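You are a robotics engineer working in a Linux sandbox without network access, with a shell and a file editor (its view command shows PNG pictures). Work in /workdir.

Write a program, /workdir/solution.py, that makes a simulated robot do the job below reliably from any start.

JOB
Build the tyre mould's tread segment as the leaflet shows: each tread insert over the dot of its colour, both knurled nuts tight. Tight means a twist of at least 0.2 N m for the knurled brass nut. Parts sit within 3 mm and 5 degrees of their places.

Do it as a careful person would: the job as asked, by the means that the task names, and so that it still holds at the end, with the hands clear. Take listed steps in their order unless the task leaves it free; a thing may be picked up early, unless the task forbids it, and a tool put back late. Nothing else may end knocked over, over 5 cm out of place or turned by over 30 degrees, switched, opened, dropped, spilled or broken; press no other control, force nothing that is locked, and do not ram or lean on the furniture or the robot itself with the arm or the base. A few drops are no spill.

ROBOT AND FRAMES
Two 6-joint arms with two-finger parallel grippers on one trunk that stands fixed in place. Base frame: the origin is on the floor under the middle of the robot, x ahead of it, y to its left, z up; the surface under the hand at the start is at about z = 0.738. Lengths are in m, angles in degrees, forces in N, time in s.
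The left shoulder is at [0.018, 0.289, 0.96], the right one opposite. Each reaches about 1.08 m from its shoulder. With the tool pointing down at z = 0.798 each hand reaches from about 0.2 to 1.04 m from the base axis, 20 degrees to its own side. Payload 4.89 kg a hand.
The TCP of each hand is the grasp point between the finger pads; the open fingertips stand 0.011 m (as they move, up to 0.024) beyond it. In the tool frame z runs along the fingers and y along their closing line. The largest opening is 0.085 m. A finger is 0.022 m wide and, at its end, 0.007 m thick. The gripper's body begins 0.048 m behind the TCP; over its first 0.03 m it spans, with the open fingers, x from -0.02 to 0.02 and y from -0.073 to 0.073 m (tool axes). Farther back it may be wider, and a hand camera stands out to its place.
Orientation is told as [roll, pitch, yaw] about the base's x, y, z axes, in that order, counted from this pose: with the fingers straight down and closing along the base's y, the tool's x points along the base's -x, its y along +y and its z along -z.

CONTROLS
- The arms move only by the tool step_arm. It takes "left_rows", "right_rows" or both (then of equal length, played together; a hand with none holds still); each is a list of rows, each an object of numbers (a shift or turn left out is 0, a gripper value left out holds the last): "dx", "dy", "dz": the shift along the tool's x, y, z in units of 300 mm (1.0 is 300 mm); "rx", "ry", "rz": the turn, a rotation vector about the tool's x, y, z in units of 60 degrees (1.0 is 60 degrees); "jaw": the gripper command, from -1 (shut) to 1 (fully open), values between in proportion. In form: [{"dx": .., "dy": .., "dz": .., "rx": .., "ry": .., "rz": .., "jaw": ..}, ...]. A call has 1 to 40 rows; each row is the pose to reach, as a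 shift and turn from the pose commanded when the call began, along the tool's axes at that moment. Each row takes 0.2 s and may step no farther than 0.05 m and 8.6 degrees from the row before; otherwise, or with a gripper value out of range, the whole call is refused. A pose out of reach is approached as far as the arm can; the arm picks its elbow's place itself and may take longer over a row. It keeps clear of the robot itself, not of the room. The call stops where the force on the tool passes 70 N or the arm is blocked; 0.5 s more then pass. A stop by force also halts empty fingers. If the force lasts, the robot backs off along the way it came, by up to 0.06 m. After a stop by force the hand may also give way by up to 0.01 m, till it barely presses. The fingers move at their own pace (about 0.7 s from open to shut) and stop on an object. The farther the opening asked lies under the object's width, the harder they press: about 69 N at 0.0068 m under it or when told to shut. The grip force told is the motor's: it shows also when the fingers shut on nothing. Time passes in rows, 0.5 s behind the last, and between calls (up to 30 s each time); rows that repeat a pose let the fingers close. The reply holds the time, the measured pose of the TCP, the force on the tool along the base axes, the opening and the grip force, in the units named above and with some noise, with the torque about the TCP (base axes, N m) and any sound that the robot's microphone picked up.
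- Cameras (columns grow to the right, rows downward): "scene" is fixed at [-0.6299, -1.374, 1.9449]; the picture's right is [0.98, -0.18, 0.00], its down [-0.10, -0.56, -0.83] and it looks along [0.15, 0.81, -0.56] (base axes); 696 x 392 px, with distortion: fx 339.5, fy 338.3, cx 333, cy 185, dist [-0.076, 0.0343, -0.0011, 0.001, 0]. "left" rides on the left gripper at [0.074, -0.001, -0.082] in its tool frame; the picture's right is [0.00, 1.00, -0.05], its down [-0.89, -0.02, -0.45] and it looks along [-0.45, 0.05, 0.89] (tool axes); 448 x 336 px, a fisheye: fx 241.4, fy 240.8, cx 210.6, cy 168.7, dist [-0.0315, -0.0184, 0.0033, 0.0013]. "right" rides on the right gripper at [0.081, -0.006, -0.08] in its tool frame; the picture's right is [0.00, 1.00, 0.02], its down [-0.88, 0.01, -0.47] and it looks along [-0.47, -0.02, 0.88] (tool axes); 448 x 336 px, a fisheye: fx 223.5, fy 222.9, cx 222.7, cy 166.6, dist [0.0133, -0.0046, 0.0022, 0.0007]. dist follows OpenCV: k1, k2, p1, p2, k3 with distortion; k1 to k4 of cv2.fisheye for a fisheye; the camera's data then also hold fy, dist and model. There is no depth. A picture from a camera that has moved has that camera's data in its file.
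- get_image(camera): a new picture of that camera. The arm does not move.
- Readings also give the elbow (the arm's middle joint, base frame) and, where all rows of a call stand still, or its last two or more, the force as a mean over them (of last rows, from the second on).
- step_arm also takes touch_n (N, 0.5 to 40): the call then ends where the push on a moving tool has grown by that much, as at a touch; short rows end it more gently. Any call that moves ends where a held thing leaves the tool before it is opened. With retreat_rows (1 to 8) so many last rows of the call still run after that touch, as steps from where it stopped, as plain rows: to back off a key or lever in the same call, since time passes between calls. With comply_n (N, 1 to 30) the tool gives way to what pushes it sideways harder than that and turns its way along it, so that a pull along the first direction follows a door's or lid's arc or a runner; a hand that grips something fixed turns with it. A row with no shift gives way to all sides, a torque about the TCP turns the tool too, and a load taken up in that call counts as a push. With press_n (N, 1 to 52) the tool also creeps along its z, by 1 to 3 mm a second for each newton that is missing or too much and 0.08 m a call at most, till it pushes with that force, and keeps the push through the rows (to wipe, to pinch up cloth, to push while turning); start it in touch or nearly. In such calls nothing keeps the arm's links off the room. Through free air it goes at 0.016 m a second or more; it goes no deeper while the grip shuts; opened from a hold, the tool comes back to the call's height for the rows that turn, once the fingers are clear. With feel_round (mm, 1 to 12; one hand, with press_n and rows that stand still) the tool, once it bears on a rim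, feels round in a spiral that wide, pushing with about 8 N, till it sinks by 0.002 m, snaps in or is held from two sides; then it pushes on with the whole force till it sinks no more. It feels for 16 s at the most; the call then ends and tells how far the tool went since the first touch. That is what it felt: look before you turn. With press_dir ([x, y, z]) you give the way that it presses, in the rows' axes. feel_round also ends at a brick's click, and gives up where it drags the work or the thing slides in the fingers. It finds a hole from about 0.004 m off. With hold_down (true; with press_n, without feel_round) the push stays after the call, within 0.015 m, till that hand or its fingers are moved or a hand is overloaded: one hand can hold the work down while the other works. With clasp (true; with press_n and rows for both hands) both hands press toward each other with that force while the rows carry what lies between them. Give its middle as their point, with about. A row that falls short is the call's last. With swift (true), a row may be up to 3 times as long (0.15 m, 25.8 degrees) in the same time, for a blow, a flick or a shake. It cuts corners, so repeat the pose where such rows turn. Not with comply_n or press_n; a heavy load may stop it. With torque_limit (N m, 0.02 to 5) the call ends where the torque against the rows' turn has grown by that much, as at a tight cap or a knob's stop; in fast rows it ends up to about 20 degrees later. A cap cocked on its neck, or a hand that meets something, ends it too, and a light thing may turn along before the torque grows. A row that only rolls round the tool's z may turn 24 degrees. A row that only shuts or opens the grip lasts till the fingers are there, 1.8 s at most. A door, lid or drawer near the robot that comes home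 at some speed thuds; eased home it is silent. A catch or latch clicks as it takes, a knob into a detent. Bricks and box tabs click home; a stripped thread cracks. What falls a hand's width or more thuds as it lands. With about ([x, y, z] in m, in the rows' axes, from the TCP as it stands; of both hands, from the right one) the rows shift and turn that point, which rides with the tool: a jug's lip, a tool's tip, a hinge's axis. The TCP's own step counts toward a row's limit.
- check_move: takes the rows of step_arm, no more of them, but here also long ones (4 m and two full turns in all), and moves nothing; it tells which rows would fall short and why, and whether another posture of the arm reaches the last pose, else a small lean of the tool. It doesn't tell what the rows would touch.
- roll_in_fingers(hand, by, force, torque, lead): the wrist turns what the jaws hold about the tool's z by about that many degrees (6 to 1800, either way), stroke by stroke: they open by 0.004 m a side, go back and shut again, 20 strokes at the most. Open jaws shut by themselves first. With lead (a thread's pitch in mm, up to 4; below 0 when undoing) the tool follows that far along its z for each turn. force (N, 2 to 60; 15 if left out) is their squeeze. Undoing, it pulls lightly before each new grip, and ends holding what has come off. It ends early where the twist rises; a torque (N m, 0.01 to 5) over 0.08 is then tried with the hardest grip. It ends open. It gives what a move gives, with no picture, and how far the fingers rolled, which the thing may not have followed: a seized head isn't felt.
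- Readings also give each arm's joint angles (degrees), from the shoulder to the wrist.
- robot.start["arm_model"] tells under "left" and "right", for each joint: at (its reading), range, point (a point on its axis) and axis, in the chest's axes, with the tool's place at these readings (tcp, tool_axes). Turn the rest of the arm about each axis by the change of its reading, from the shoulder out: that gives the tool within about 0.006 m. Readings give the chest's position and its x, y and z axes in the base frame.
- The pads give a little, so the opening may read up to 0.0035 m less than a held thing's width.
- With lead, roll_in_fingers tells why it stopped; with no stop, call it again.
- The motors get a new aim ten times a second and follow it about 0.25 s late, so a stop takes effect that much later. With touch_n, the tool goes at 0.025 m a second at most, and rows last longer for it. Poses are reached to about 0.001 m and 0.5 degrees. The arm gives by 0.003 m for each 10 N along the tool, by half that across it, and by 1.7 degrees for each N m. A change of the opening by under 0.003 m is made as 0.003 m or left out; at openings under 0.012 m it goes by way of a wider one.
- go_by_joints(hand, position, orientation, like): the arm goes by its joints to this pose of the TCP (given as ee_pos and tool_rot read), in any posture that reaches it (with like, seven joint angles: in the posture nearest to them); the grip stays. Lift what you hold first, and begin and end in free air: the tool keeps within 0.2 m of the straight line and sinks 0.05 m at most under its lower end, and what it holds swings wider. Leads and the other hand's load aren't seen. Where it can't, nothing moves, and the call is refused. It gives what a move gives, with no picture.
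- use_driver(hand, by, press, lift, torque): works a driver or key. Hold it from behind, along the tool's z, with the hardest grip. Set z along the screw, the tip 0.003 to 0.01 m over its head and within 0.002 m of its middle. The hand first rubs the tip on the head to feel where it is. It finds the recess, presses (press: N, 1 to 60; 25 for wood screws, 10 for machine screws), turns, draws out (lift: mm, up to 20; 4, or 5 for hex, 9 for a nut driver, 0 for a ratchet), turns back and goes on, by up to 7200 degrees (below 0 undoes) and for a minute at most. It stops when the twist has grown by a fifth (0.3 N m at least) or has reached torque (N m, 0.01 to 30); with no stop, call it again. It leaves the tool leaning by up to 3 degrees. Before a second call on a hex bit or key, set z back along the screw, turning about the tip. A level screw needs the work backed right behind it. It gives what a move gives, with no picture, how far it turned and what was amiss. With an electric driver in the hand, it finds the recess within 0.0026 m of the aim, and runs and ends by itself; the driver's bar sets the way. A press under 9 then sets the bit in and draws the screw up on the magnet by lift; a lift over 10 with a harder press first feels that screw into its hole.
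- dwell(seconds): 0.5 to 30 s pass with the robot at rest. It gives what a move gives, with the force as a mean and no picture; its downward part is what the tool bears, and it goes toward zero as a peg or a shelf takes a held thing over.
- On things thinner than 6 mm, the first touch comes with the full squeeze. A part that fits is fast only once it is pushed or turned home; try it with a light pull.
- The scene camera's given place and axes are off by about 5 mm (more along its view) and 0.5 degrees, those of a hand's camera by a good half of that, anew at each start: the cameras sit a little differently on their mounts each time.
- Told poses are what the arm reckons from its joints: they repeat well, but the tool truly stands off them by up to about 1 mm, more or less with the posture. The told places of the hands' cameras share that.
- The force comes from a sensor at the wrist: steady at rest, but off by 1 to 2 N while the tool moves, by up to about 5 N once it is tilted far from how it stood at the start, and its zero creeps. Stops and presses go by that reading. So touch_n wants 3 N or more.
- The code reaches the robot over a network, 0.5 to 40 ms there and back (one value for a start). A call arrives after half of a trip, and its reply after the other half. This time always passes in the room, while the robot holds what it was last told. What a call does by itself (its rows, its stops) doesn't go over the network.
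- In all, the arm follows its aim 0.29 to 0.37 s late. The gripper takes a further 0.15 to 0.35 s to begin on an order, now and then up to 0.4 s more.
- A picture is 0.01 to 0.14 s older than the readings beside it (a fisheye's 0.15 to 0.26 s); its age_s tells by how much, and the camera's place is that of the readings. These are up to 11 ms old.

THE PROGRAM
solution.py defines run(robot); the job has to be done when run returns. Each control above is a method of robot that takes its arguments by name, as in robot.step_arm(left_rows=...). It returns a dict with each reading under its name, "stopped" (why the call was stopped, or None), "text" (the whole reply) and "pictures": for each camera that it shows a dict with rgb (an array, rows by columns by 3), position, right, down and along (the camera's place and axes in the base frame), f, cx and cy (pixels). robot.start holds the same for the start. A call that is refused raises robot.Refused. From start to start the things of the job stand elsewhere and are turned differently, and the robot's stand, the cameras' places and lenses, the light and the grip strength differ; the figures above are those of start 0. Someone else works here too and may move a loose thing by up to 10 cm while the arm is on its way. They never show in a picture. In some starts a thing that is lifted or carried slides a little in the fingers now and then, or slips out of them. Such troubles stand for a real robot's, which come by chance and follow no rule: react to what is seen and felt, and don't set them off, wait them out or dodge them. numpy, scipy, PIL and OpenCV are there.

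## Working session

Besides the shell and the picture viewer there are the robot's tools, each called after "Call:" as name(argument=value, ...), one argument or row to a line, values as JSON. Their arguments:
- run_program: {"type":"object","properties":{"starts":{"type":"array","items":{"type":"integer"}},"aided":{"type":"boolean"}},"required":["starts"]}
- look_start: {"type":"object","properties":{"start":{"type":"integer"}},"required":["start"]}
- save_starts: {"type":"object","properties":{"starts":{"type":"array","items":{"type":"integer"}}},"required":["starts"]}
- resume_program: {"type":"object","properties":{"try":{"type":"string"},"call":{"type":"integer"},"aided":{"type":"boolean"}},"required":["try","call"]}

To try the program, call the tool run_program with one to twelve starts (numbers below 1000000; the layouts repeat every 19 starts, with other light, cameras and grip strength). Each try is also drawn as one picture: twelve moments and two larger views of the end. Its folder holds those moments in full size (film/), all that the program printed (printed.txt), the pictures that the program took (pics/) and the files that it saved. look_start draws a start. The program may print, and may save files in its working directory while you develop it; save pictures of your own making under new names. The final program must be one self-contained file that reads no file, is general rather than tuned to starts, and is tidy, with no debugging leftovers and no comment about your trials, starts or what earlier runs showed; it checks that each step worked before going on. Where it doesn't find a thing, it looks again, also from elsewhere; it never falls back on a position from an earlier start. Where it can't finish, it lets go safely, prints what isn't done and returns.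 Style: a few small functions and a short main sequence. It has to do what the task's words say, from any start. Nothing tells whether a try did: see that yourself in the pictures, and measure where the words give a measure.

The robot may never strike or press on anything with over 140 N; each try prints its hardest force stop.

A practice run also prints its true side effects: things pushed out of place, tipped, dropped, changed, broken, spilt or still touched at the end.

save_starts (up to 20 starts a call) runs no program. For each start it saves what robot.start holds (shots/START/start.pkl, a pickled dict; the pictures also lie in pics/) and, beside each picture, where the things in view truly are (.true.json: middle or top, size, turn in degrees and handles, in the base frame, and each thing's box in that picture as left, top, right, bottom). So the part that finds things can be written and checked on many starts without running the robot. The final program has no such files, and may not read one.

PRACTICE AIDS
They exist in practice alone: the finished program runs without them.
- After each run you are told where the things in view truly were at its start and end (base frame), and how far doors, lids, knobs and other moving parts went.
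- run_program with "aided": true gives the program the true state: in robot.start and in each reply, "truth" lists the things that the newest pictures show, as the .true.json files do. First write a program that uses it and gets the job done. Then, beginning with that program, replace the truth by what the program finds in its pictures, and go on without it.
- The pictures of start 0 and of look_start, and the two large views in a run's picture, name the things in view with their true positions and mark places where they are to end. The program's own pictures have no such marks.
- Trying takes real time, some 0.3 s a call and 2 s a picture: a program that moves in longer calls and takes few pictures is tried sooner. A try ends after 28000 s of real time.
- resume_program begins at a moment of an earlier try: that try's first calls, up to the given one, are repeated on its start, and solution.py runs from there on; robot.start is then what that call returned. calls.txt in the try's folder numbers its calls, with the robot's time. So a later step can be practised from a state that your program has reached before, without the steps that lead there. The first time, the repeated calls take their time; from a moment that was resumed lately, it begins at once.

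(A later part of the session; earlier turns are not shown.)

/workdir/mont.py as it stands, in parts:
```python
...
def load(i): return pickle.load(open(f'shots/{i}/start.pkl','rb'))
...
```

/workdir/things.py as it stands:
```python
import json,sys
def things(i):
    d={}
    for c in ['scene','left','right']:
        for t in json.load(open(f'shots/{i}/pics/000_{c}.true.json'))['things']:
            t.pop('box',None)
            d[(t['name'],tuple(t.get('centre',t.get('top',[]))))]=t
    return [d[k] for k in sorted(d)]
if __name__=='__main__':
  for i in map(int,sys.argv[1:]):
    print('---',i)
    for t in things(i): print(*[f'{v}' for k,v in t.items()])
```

```bash
cd /workdir; ls -R runs/002_start0 | head -120; cat runs/002_start0/calls.txt | head; cat > dev/viz.py <<'E'
import numpy as np,cv2,pickle
def sheet(ims,name,cols=3,scale=1.0,flip=False,labels=None):
    ims=[(i['rgb'] if isinstance(i,dict) else i) for i in ims]
    ims=[np.ascontiguousarray(i[::-1,::-1] if flip else i) for i in ims]
    ims=[cv2.cvtColor(i,cv2.COLOR_GRAY2RGB) if i.ndim==2 else i for i in ims]
    ims=[cv2.resize(np.clip(i,0,255).astype(np.uint8),None,fx=scale,fy=scale,interpolation=cv2.INTER_CUBIC) for i in ims]
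    h=max(i.shape[0] for i in ims);w=max(i.shape[1] for i in ims)
    rows=(len(ims)+cols-1)//cols
    S=np.zeros((rows*h,cols*w,3),np.uint8)
    for k,i in enumerate(ims):
        cv2.putText(i,str(labels[k] if labels else k),(3,14),0,0.45,(255,0,255),1)
        S[k//cols*h:k//cols*h+i.shape[0],k%cols*w:k%cols*w+i.shape[1]]=i
    cv2.imwrite(f'/workdir/v/{name}.png',S[...,::-1])
E
cd dev; python3 -c "
from viz import *
P=pickle.load(open('../runs/002_start0/P.pkl','rb'))
sheet(P[:1],'a',1,3,True)
sheet([P[i] for i in (3,6,9,2,5,8,1,4,7)],'b',3,1.3,True)
"
```

```text
runs/002_start0:
P.pkl
calls.txt
film
film.png
pics
printed.txt
solution.py

runs/002_start0/film:
00_0s.png
01_5s.png
02_5s.png
03_10s.png
04_15s.png
05_21s.png
06_21s.png
07_27s.png
08_32s.png
09_39s.png
10_39s.png
11_44s.png

runs/002_start0/pics:
000_left.json
000_left.png
000_right.json
000_right.png
000_scene.json
000_scene.png
002_left.json
002_left.png
005_left.json
005_left.png
007_left.json
007_left.png
009_left.json
009_left.png
011_left.json
011_left.png
014_left.json
014_left.png
016_left.json
016_left.png
018_left.json
018_left.png
020_left.json
020_left.png
022_left.json
022_left.png
025_left.json
025_left.png
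027_left.json
027_left.png
029_left.json
029_left.png
032_left.json
032_left.png
034_left.json
034_left.png
036_left.json
036_left.png
039_left.json
039_left.png
041_left.json
041_left.png
044_left.json
044_left.png
046_right.json
046_right.png
048_right.json
048_right.png
051_right.json
051_right.png
053_right.json
053_right.png
055_right.json
055_right.png
057_right.json
057_right.png
1 2.5 s step_arm
2 2.5 s get_image
3 5.2 s step_arm
4 5.2 s get_image
5 6.2 s step_arm
6 6.2 s get_image
7 7.5 s step_arm
8 7.6 s get_image
9 9.2 s step_arm
10 9.2 s get_image
```

View /workdir/v/a.png

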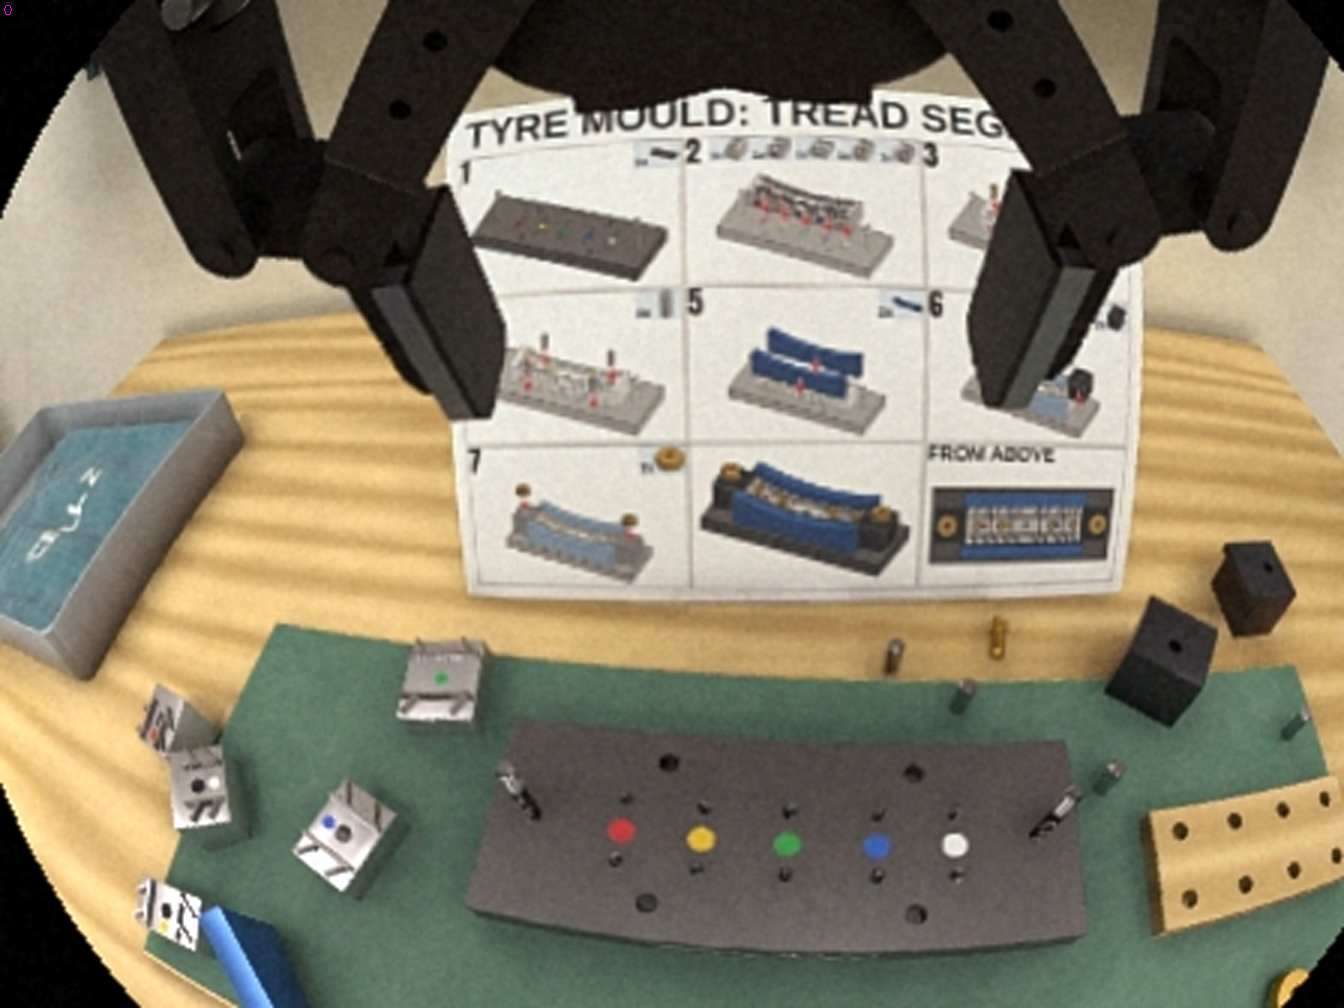

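View /workdir/v/b.png

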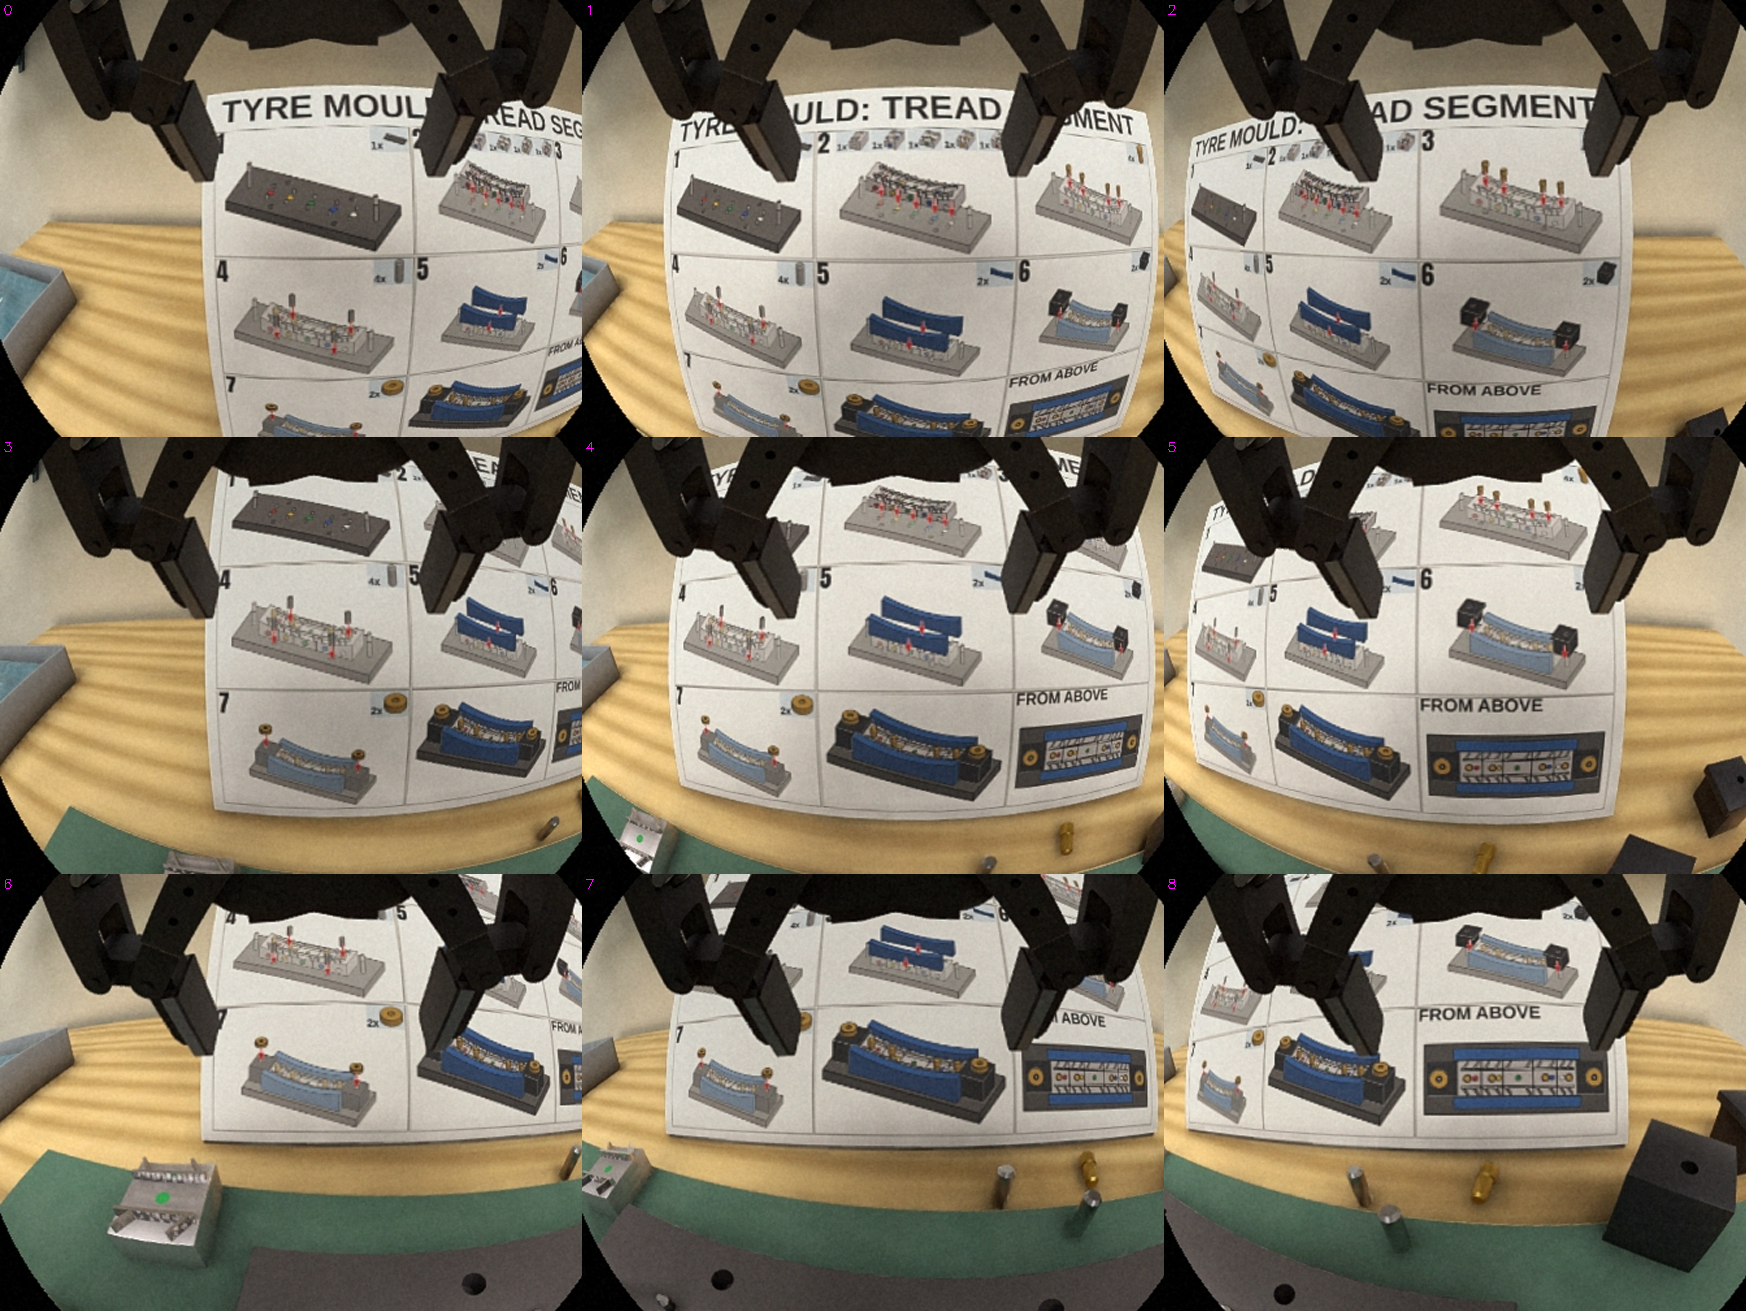

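```bash
cd /workdir/dev; python3 -c "
from viz import *
P=pickle.load(open('../runs/002_start0/P.pkl','rb'))
sheet([P[i] for i in (10,12,13,14,15,16)],'a',2,2,True)
sheet([P[i] for i in (17,19,20,21,23,24)],'b',2,2,True)
"
```

```text
(no output)
```

View /workdir/v/a.png

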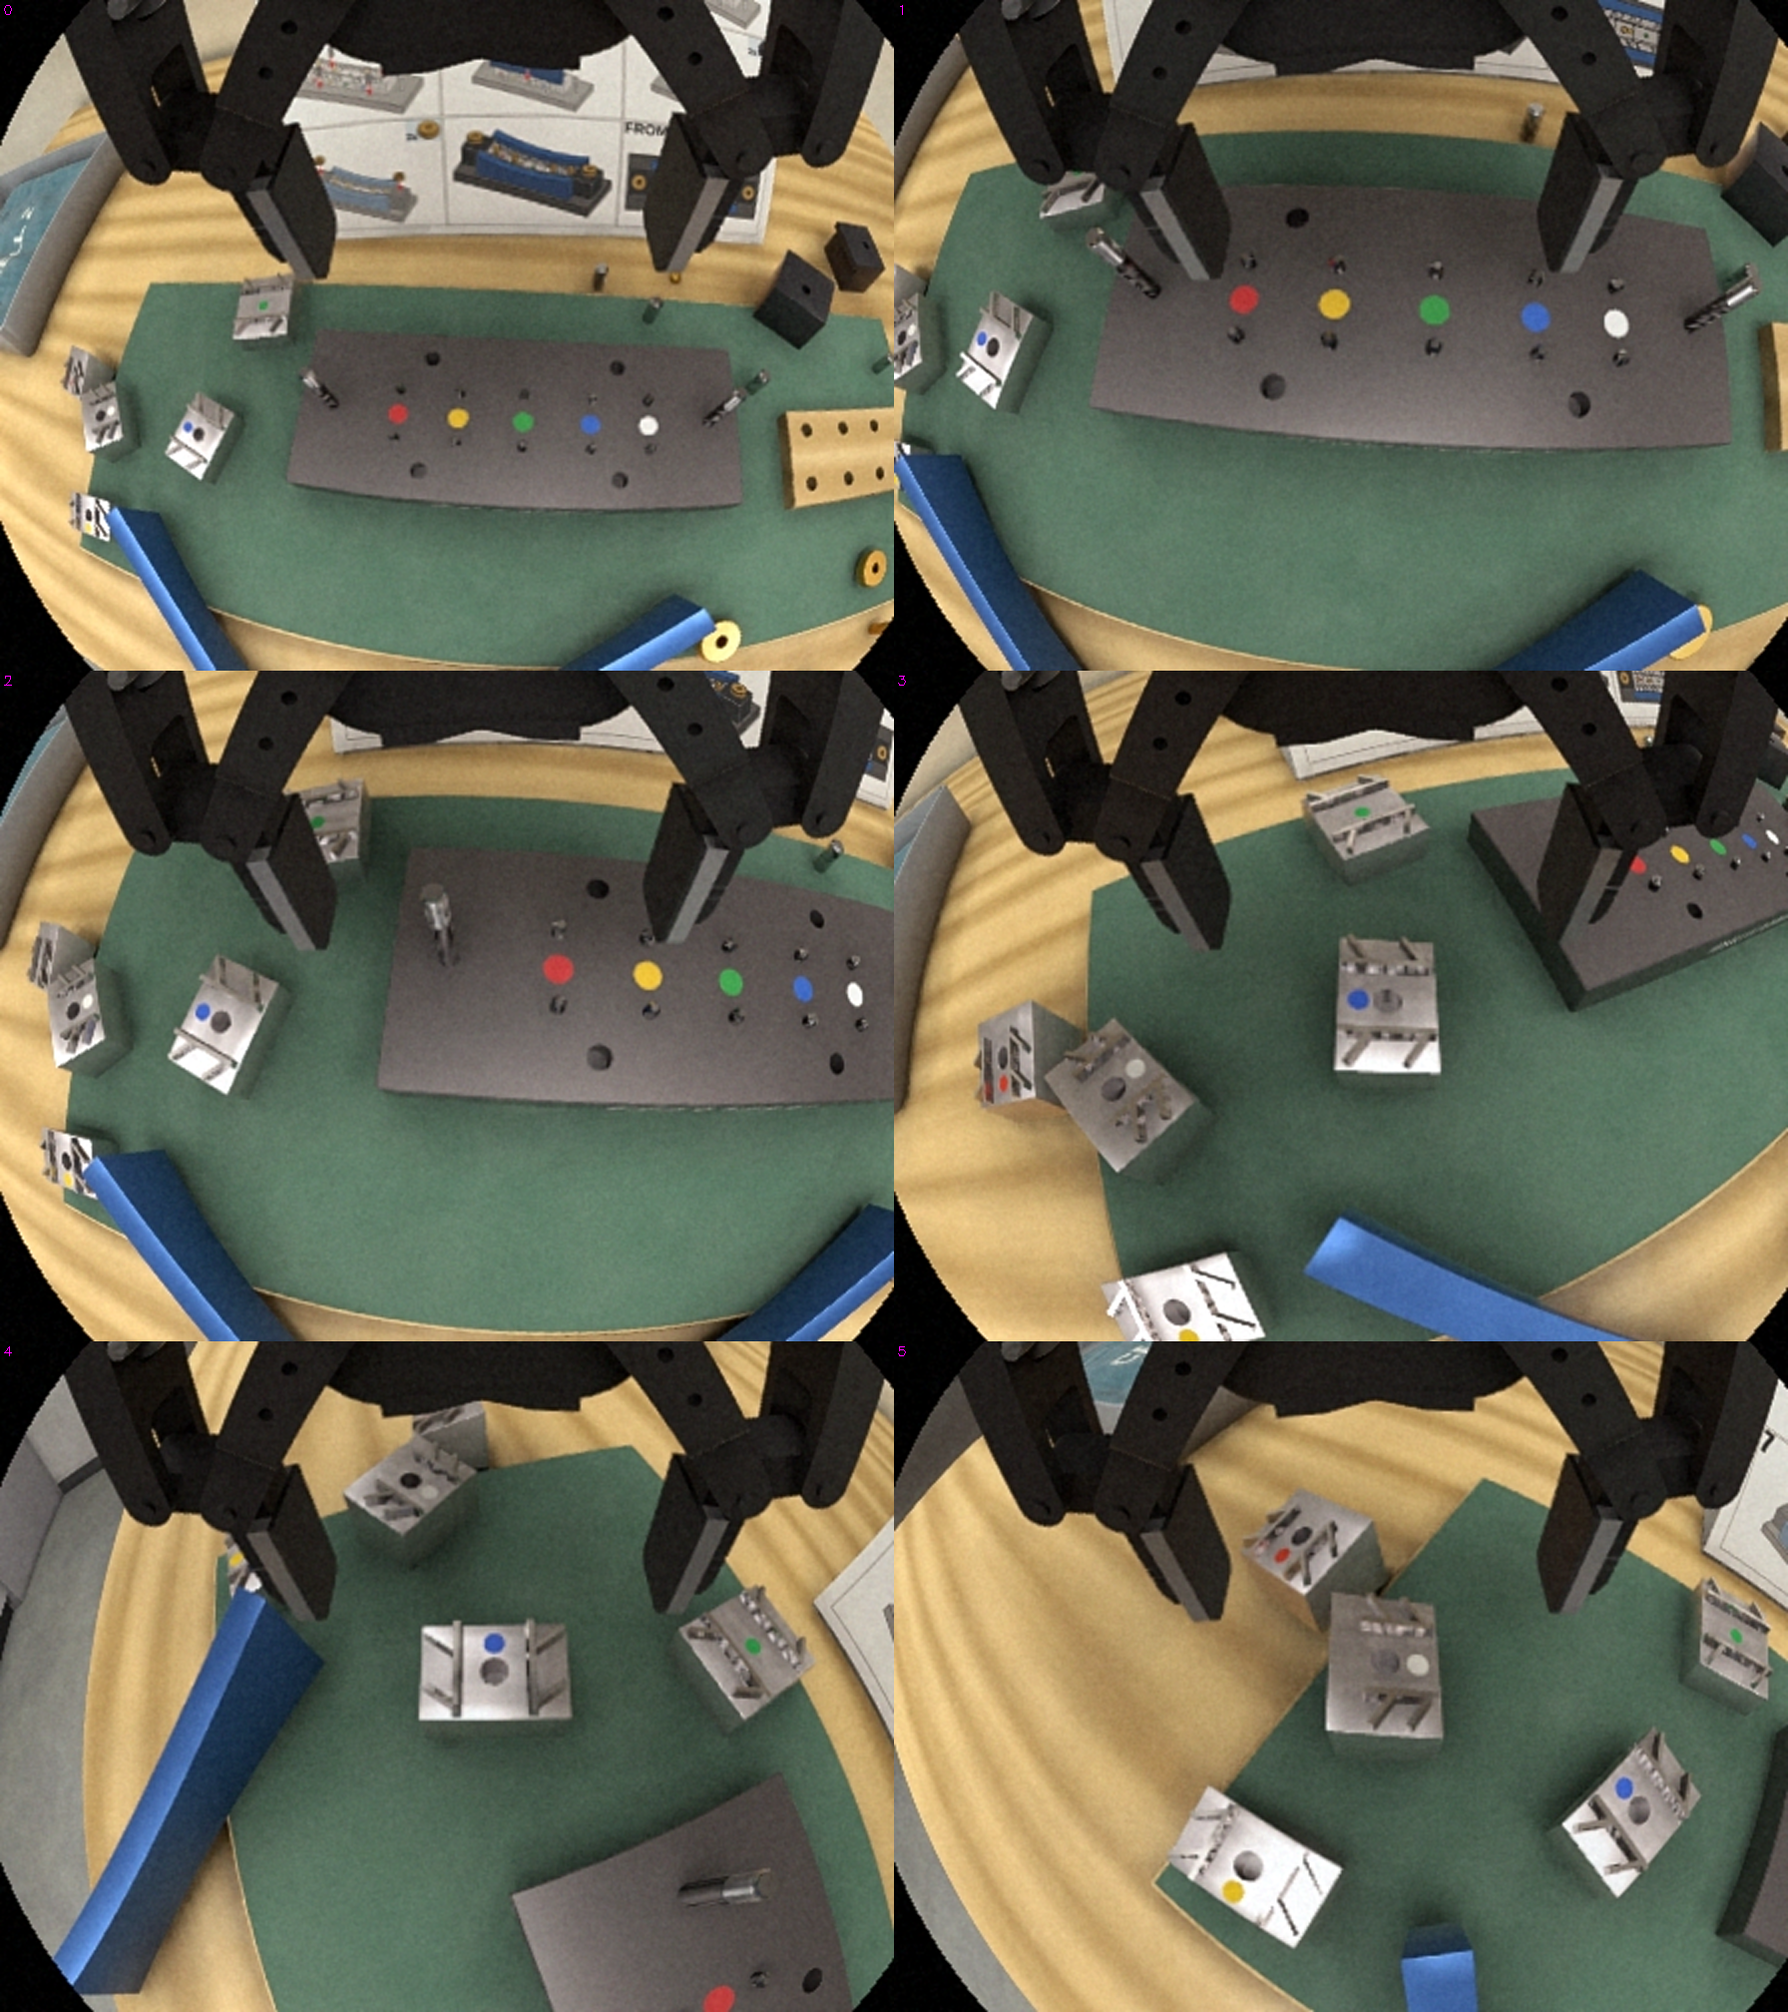

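View /workdir/v/b.png

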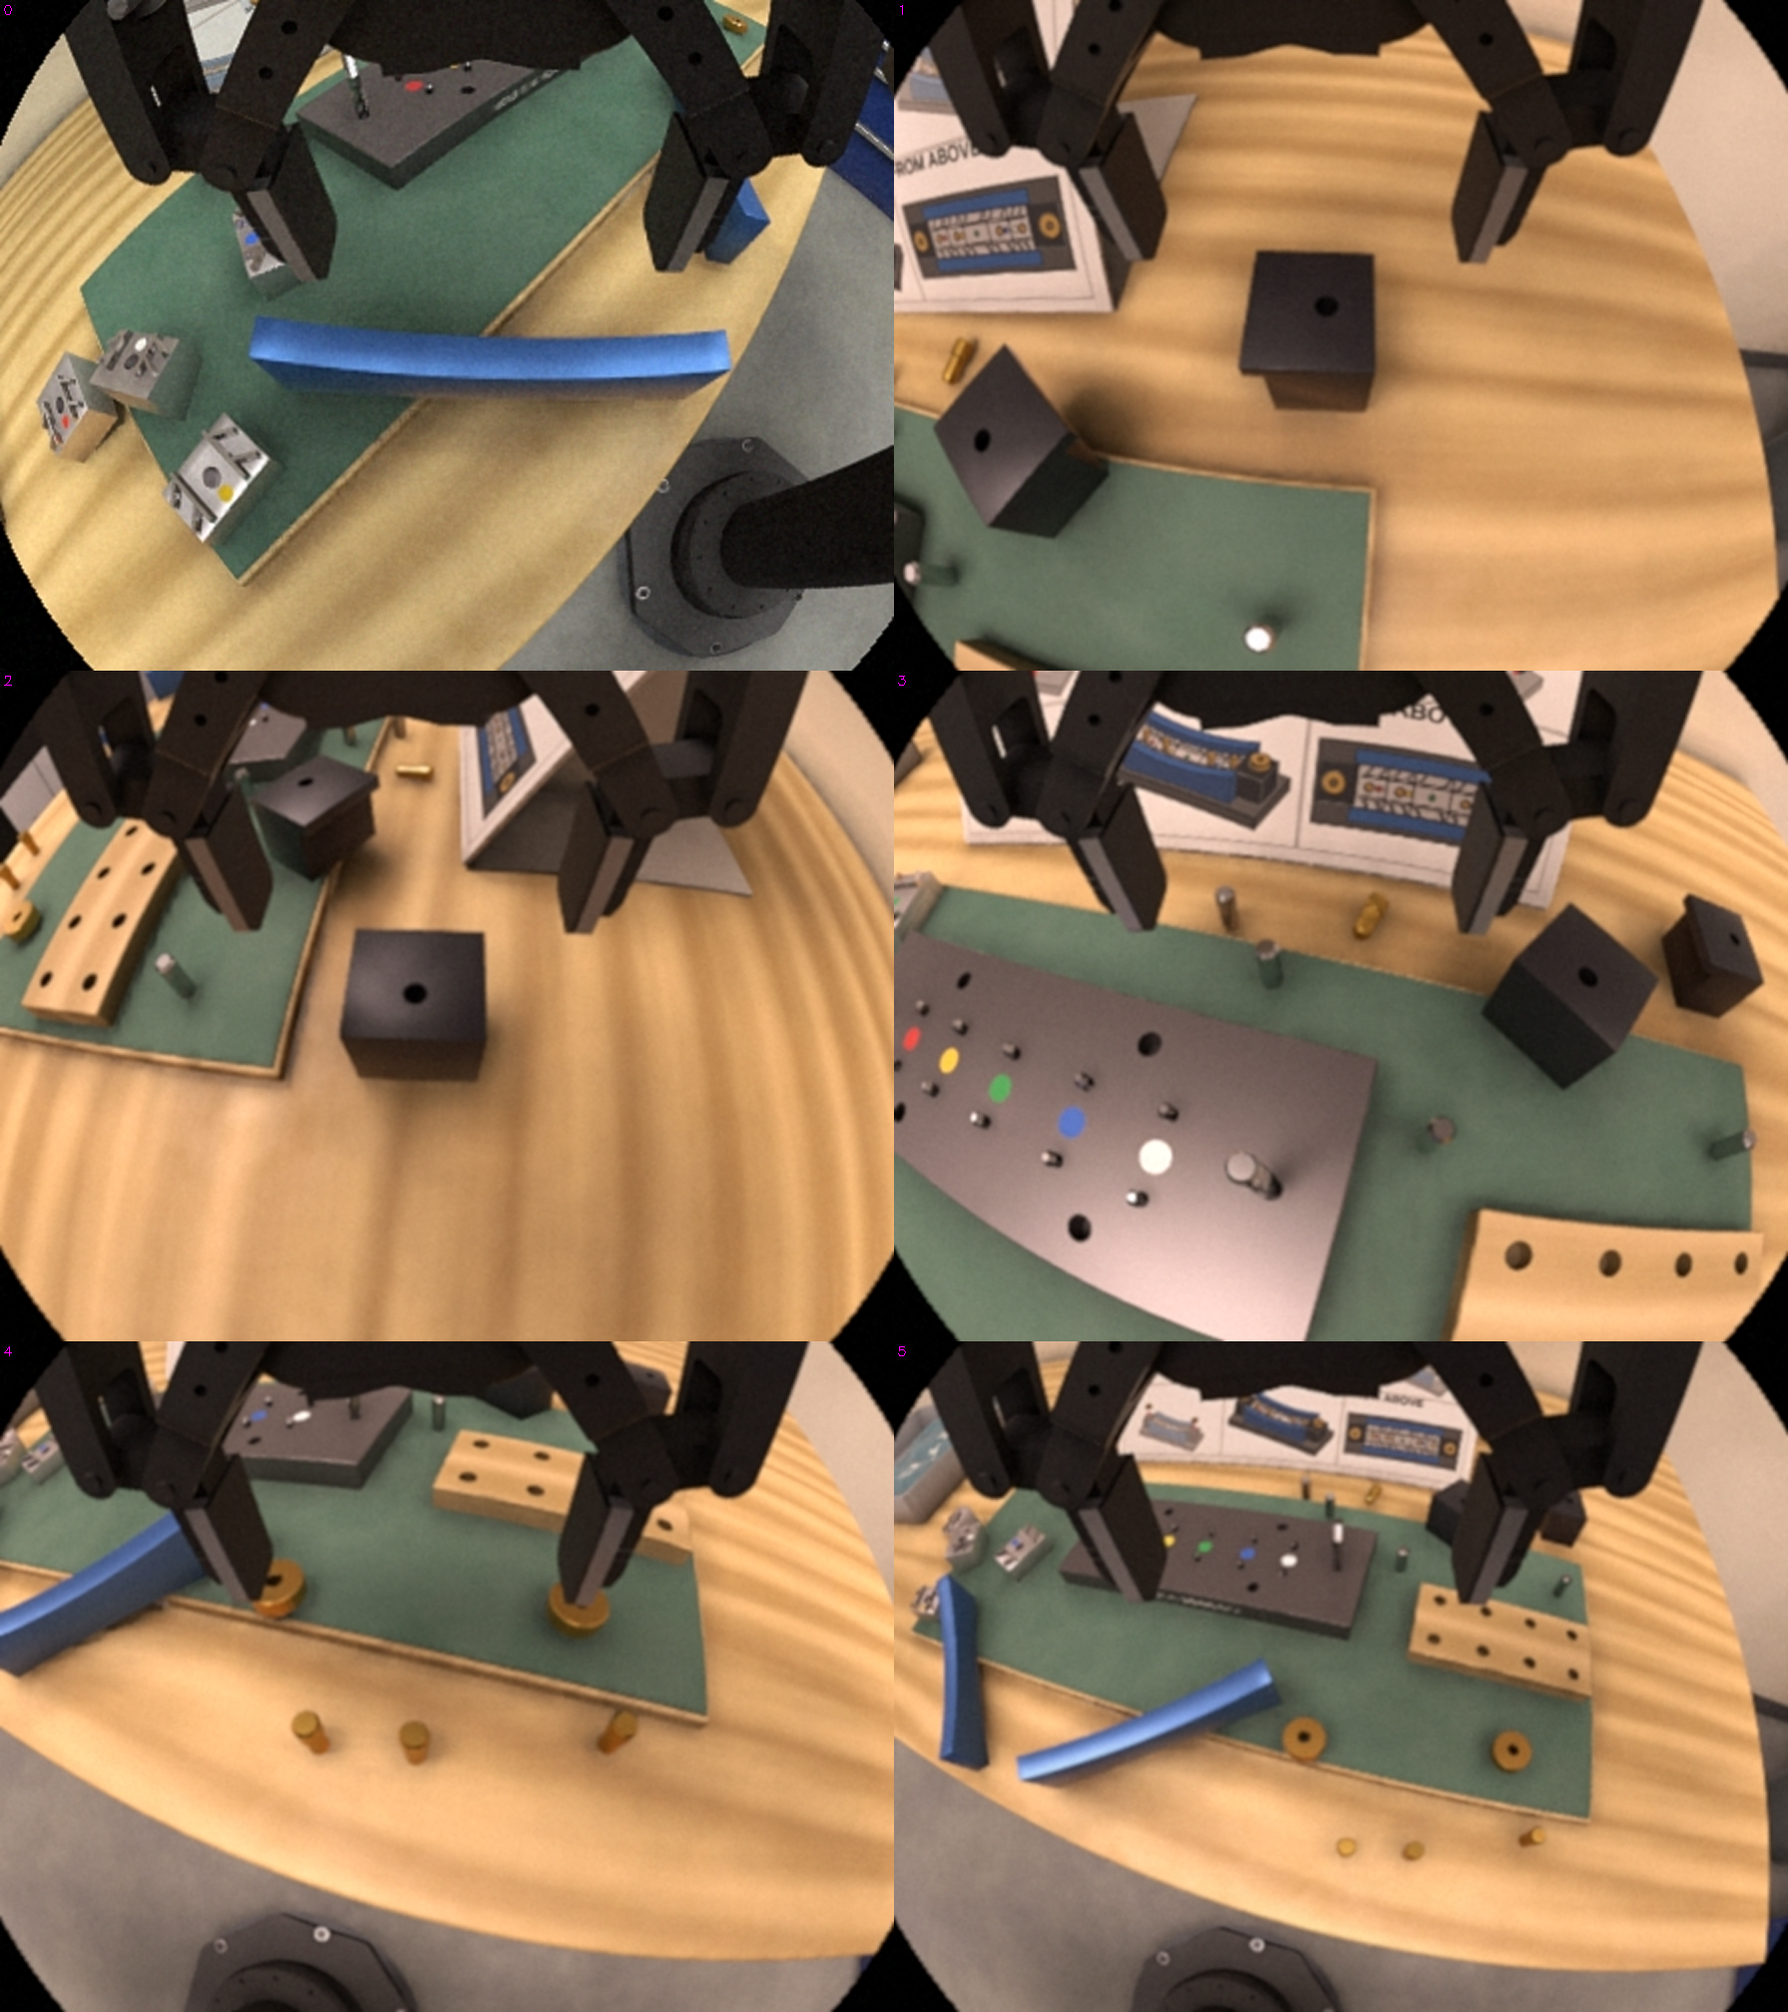

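Call:
save_starts(
  starts=[19,20,21,22,23,24,25,26,27,28,29,30,31,32,33,34,35,36,37,38],
)

```text
shots/19: start.pkl, pics/000_scene.true.json, pics/000_right.true.json, pics/000_left.true.json
shots/20: start.pkl, pics/000_scene.true.json, pics/000_right.true.json, pics/000_left.true.json
shots/21: start.pkl, pics/000_scene.true.json, pics/000_right.true.json, pics/000_left.true.json
shots/22: start.pkl, pics/000_scene.true.json, pics/000_right.true.json, pics/000_left.true.json
shots/23: start.pkl, pics/000_scene.true.json, pics/000_right.true.json, pics/000_left.true.json
shots/24: start.pkl, pics/000_scene.true.json, pics/000_right.true.json, pics/000_left.true.json
shots/25: start.pkl, pics/000_scene.true.json, pics/000_right.true.json, pics/000_left.true.json
shots/26: start.pkl, pics/000_scene.true.json, pics/000_right.true.json, pics/000_left.true.json
shots/27: start.pkl, pics/000_scene.true.json, pics/000_right.true.json, pics/000_left.true.json
shots/28: start.pkl, pics/000_scene.true.json, pics/000_right.true.json, pics/000_left.true.json
shots/29: start.pkl, pics/000_scene.true.json, pics/000_right.true.json, pics/000_left.true.json
shots/30: start.pkl, pics/000_scene.true.json, pics/000_right.true.json, pics/000_left.true.json
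shots/31: start.pkl, pics/000_scene.true.json, pics/000_right.true.json, pics/000_left.true.json
shots/32: start.pkl, pics/000_scene.true.json, pics/000_right.true.json, pics/000_left.true.json
shots/33: start.pkl, pics/000_scene.true.json, pics/000_right.true.json, pics/000_left.true.json
shots/34: start.pkl, pics/000_scene.true.json, pics/000_right.true.json, pics/000_left.true.json
shots/35: start.pkl, pics/000_scene.true.json, pics/000_right.true.json, pics/000_left.true.json
shots/36: start.pkl, pics/000_scene.true.json, pics/000_right.true.json, pics/000_left.true.json
shots/37: start.pkl, pics/000_scene.true.json, pics/000_right.true.json, pics/000_left.true.json
shots/38: start.pkl, pics/000_scene.true.json, pics/000_right.true.json, pics/000_left.true.json
```

```bash
cd /workdir; python3 things.py 0 19 38; python3 -c "
from things import *
import numpy as np
for i in range(39):
    T=things(i)
    print(i,[t['size'][0] for t in T if 'plate' in t['name']][0],min(t['foot_top_z'][0] for t in T),[(t['name'].split()[0][:3]+t['name'].split()[-1][:3],t['tilt']) for t in T if t['tilt']>1])
for n in ['insert','pin','dowel','plate','clamp']:
    C=np.array([t['centre'] for i in range(39) for t in things(i) if n in t['name']]);print(n,C.min(0),C.max(0))
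"
```

```text
--- 0
black end clamp [0.667, -0.44, 0.759] [0.046, 0.05, 0.042] -101.0 0 [0.738, 0.781]
blue shoulder plate [0.416, -0.083, 0.771] [0.187, 0.017, 0.048] -68.0 9 [0.738, 0.804]
blue shoulder plate [0.464, 0.126, 0.771] [0.187, 0.017, 0.048] 28.0 7 [0.738, 0.804]
blue-dot tread insert [0.604, 0.114, 0.764] [0.034, 0.051, 0.029] 58.0 0 [0.75, 0.779]
brass stud pin [0.346, -0.26, 0.751] [0.011, 0.011, 0.026] -104.0 0 [0.738, 0.764]
brass stud pin [0.349, -0.218, 0.751] [0.011, 0.011, 0.026] 91.0 0 [0.738, 0.764]
brass stud pin [0.351, -0.342, 0.751] [0.011, 0.011, 0.026] 167.0 0 [0.738, 0.764]
brass stud pin [0.69, -0.245, 0.744] [0.011, 0.011, 0.026] -114.0 86 [0.736, 0.751]
green-dot tread insert [0.698, 0.067, 0.762] [0.044, 0.051, 0.025] 85.0 0 [0.75, 0.774]
red-dot tread insert [0.672, 0.267, 0.761] [0.04, 0.051, 0.036] 155.0 13 [0.738, 0.785]
steel dowel [0.561, -0.409, 0.763] [0.01, 0.01, 0.027] -8.0 0 [0.75, 0.776]
steel dowel [0.578, -0.264, 0.763] [0.01, 0.01, 0.027] 138.0 0 [0.75, 0.776]
steel dowel [0.646, -0.202, 0.763] [0.01, 0.01, 0.027] -145.0 0 [0.75, 0.776]
steel dowel [0.686, -0.177, 0.752] [0.01, 0.01, 0.027] 43.0 0 [0.738, 0.765]
white-dot tread insert [0.624, 0.213, 0.768] [0.036, 0.051, 0.036] 111.0 0 [0.75, 0.785]
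yellow-dot tread insert [0.546, 0.23, 0.764] [0.03, 0.051, 0.029] 171.0 0 [0.75, 0.778]
--- 19
black end clamp [0.667, -0.44, 0.759] [0.046, 0.05, 0.042] -101.0 0 [0.738, 0.781]
blue shoulder plate [0.416, -0.083, 0.771] [0.187, 0.017, 0.048] -68.0 9 [0.738, 0.804]
blue shoulder plate [0.464, 0.126, 0.771] [0.187, 0.017, 0.048] 28.0 7 [0.738, 0.804]
blue-dot tread insert [0.604, 0.114, 0.764] [0.034, 0.051, 0.029] 58.0 0 [0.75, 0.779]
brass stud pin [0.346, -0.26, 0.751] [0.011, 0.011, 0.026] -104.0 0 [0.738, 0.764]
brass stud pin [0.349, -0.218, 0.751] [0.011, 0.011, 0.026] 91.0 0 [0.738, 0.764]
brass stud pin [0.351, -0.342, 0.751] [0.011, 0.011, 0.026] 167.0 0 [0.738, 0.764]
brass stud pin [0.677, -0.243, 0.744] [0.011, 0.011, 0.026] -104.0 86 [0.736, 0.751]
green-dot tread insert [0.698, 0.067, 0.762] [0.044, 0.051, 0.025] 85.0 0 [0.75, 0.774]
red-dot tread insert [0.671, 0.267, 0.761] [0.04, 0.051, 0.036] 156.0 13 [0.738, 0.785]
steel dowel [0.561, -0.409, 0.763] [0.01, 0.01, 0.027] -8.0 0 [0.75, 0.776]
steel dowel [0.578, -0.264, 0.763] [0.01, 0.01, 0.027] 138.0 0 [0.75, 0.776]
steel dowel [0.646, -0.202, 0.763] [0.01, 0.01, 0.027] -145.0 0 [0.75, 0.776]
steel dowel [0.686, -0.177, 0.752] [0.01, 0.01, 0.027] 43.0 0 [0.738, 0.765]
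white-dot tread insert [0.624, 0.213, 0.768] [0.036, 0.051, 0.036] 111.0 0 [0.75, 0.785]
yellow-dot tread insert [0.546, 0.229, 0.764] [0.03, 0.051, 0.029] 171.0 0 [0.75, 0.778]
--- 38
black end clamp [0.667, -0.44, 0.759] [0.046, 0.05, 0.042] -101.0 0 [0.738, 0.781]
blue shoulder plate [0.416, -0.083, 0.771] [0.187, 0.017, 0.048] -68.0 9 [0.738, 0.804]
blue shoulder plate [0.464, 0.126, 0.771] [0.187, 0.017, 0.048] 28.0 7 [0.738, 0.804]
blue-dot tread insert [0.604, 0.114, 0.764] [0.034, 0.051, 0.029] 58.0 0 [0.75, 0.779]
brass stud pin [0.346, -0.26, 0.751] [0.011, 0.011, 0.026] -104.0 0 [0.738, 0.764]
brass stud pin [0.349, -0.218, 0.751] [0.011, 0.011, 0.026] 91.0 0 [0.738, 0.764]
brass stud pin [0.351, -0.342, 0.751] [0.011, 0.011, 0.026] 167.0 0 [0.738, 0.764]
brass stud pin [0.686, -0.244, 0.744] [0.011, 0.011, 0.026] -110.0 86 [0.736, 0.751]
green-dot tread insert [0.698, 0.067, 0.762] [0.044, 0.051, 0.025] 85.0 0 [0.75, 0.774]
red-dot tread insert [0.674, 0.268, 0.756] [0.04, 0.051, 0.036] 156.0 0 [0.738, 0.774]
steel dowel [0.561, -0.409, 0.763] [0.01, 0.01, 0.027] -8.0 0 [0.75, 0.776]
steel dowel [0.578, -0.264, 0.763] [0.01, 0.01, 0.027] 138.0 0 [0.75, 0.776]
steel dowel [0.646, -0.202, 0.763] [0.01, 0.01, 0.027] -145.0 0 [0.75, 0.776]
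steel dowel [0.686, -0.177, 0.752] [0.01, 0.01, 0.027] 43.0 0 [0.738, 0.765]
white-dot tread insert [0.624, 0.213, 0.768] [0.036, 0.051, 0.036] 111.0 0 [0.75, 0.785]
yellow-dot tread insert [0.546, 0.23, 0.764] [0.03, 0.051, 0.029] 171.0 0 [0.75, 0.778]
0 0.187 0.736 [('blupla', 9), ('blupla', 7), ('brapin', 86), ('redins', 13)]
1 0.195 0.733 [('stedow', 90)]
2 0.188 0.733 [('greins', 15)]
3 0.184 0.745 [('redins', 13)]
4 0.19 0.74 [('greins', 13)]
5 0.185 0.745 [('blupla', 10), ('greins', 21)]
6 0.191 0.737 [('stedow', 90)]
7 0.186 0.731 [('blupla', 8)]
8 0.194 0.746 []
9 0.191 0.743 [('greins', 17), ('stedow', 90)]
10 0.185 0.732 [('blacla', 27)]
11 0.191 0.743 []
12 0.188 0.734 [('redins', 13)]
13 0.191 0.731 [('blupla', 7), ('stedow', 90)]
14 0.189 0.739 [('blupla', 7), ('greins', 14)]
15 0.185 0.746 [('greins', 14)]
16 0.189 0.734 []
17 0.184 0.74 [('brapin', 86), ('redins', 20), ('stedow', 90)]
18 0.186 0.743 [('redins', 13)]
19 0.187 0.736 [('blupla', 9), ('blupla', 7), ('brapin', 86), ('redins', 13)]
20 0.195 0.734 [('stedow', 90)]
21 0.188 0.733 [('greins', 15)]
22 0.184 0.745 [('redins', 13)]
23 0.19 0.74 [('greins', 13)]
24 0.185 0.745 [('blupla', 10), ('greins', 21)]
25 0.191 0.737 [('stedow', 90)]
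26 0.186 0.731 [('blupla', 8)]
27 0.194 0.746 []
28 0.191 0.743 [('greins', 18), ('stedow', 90)]
29 0.185 0.732 [('blacla', 27)]
30 0.191 0.743 []
31 0.188 0.734 [('redins', 13)]
32 0.191 0.731 [('blupla', 7), ('greins', 16), ('stedow', 90)]
33 0.189 0.739 [('blupla', 7), ('greins', 14)]
34 0.185 0.746 [('greins', 13)]
35 0.189 0.734 []
36 0.184 0.74 [('brapin', 86), ('redins', 20)]
37 0.186 0.743 []
38 0.187 0.736 [('blupla', 9), ('blupla', 7), ('brapin', 86)]
insert [ 0.337 -0.33   0.743] [0.856 0.488 0.777]
pin [ 0.345 -0.382  0.744] [0.745 0.104 0.771]
dowel [ 0.265 -0.438  0.738] [0.908 0.118 0.772]
plate [ 0.341 -0.215  0.758] [0.652 0.257 0.783]
clamp [ 0.367 -0.44   0.755] [0.997 0.195 0.78 ]
```

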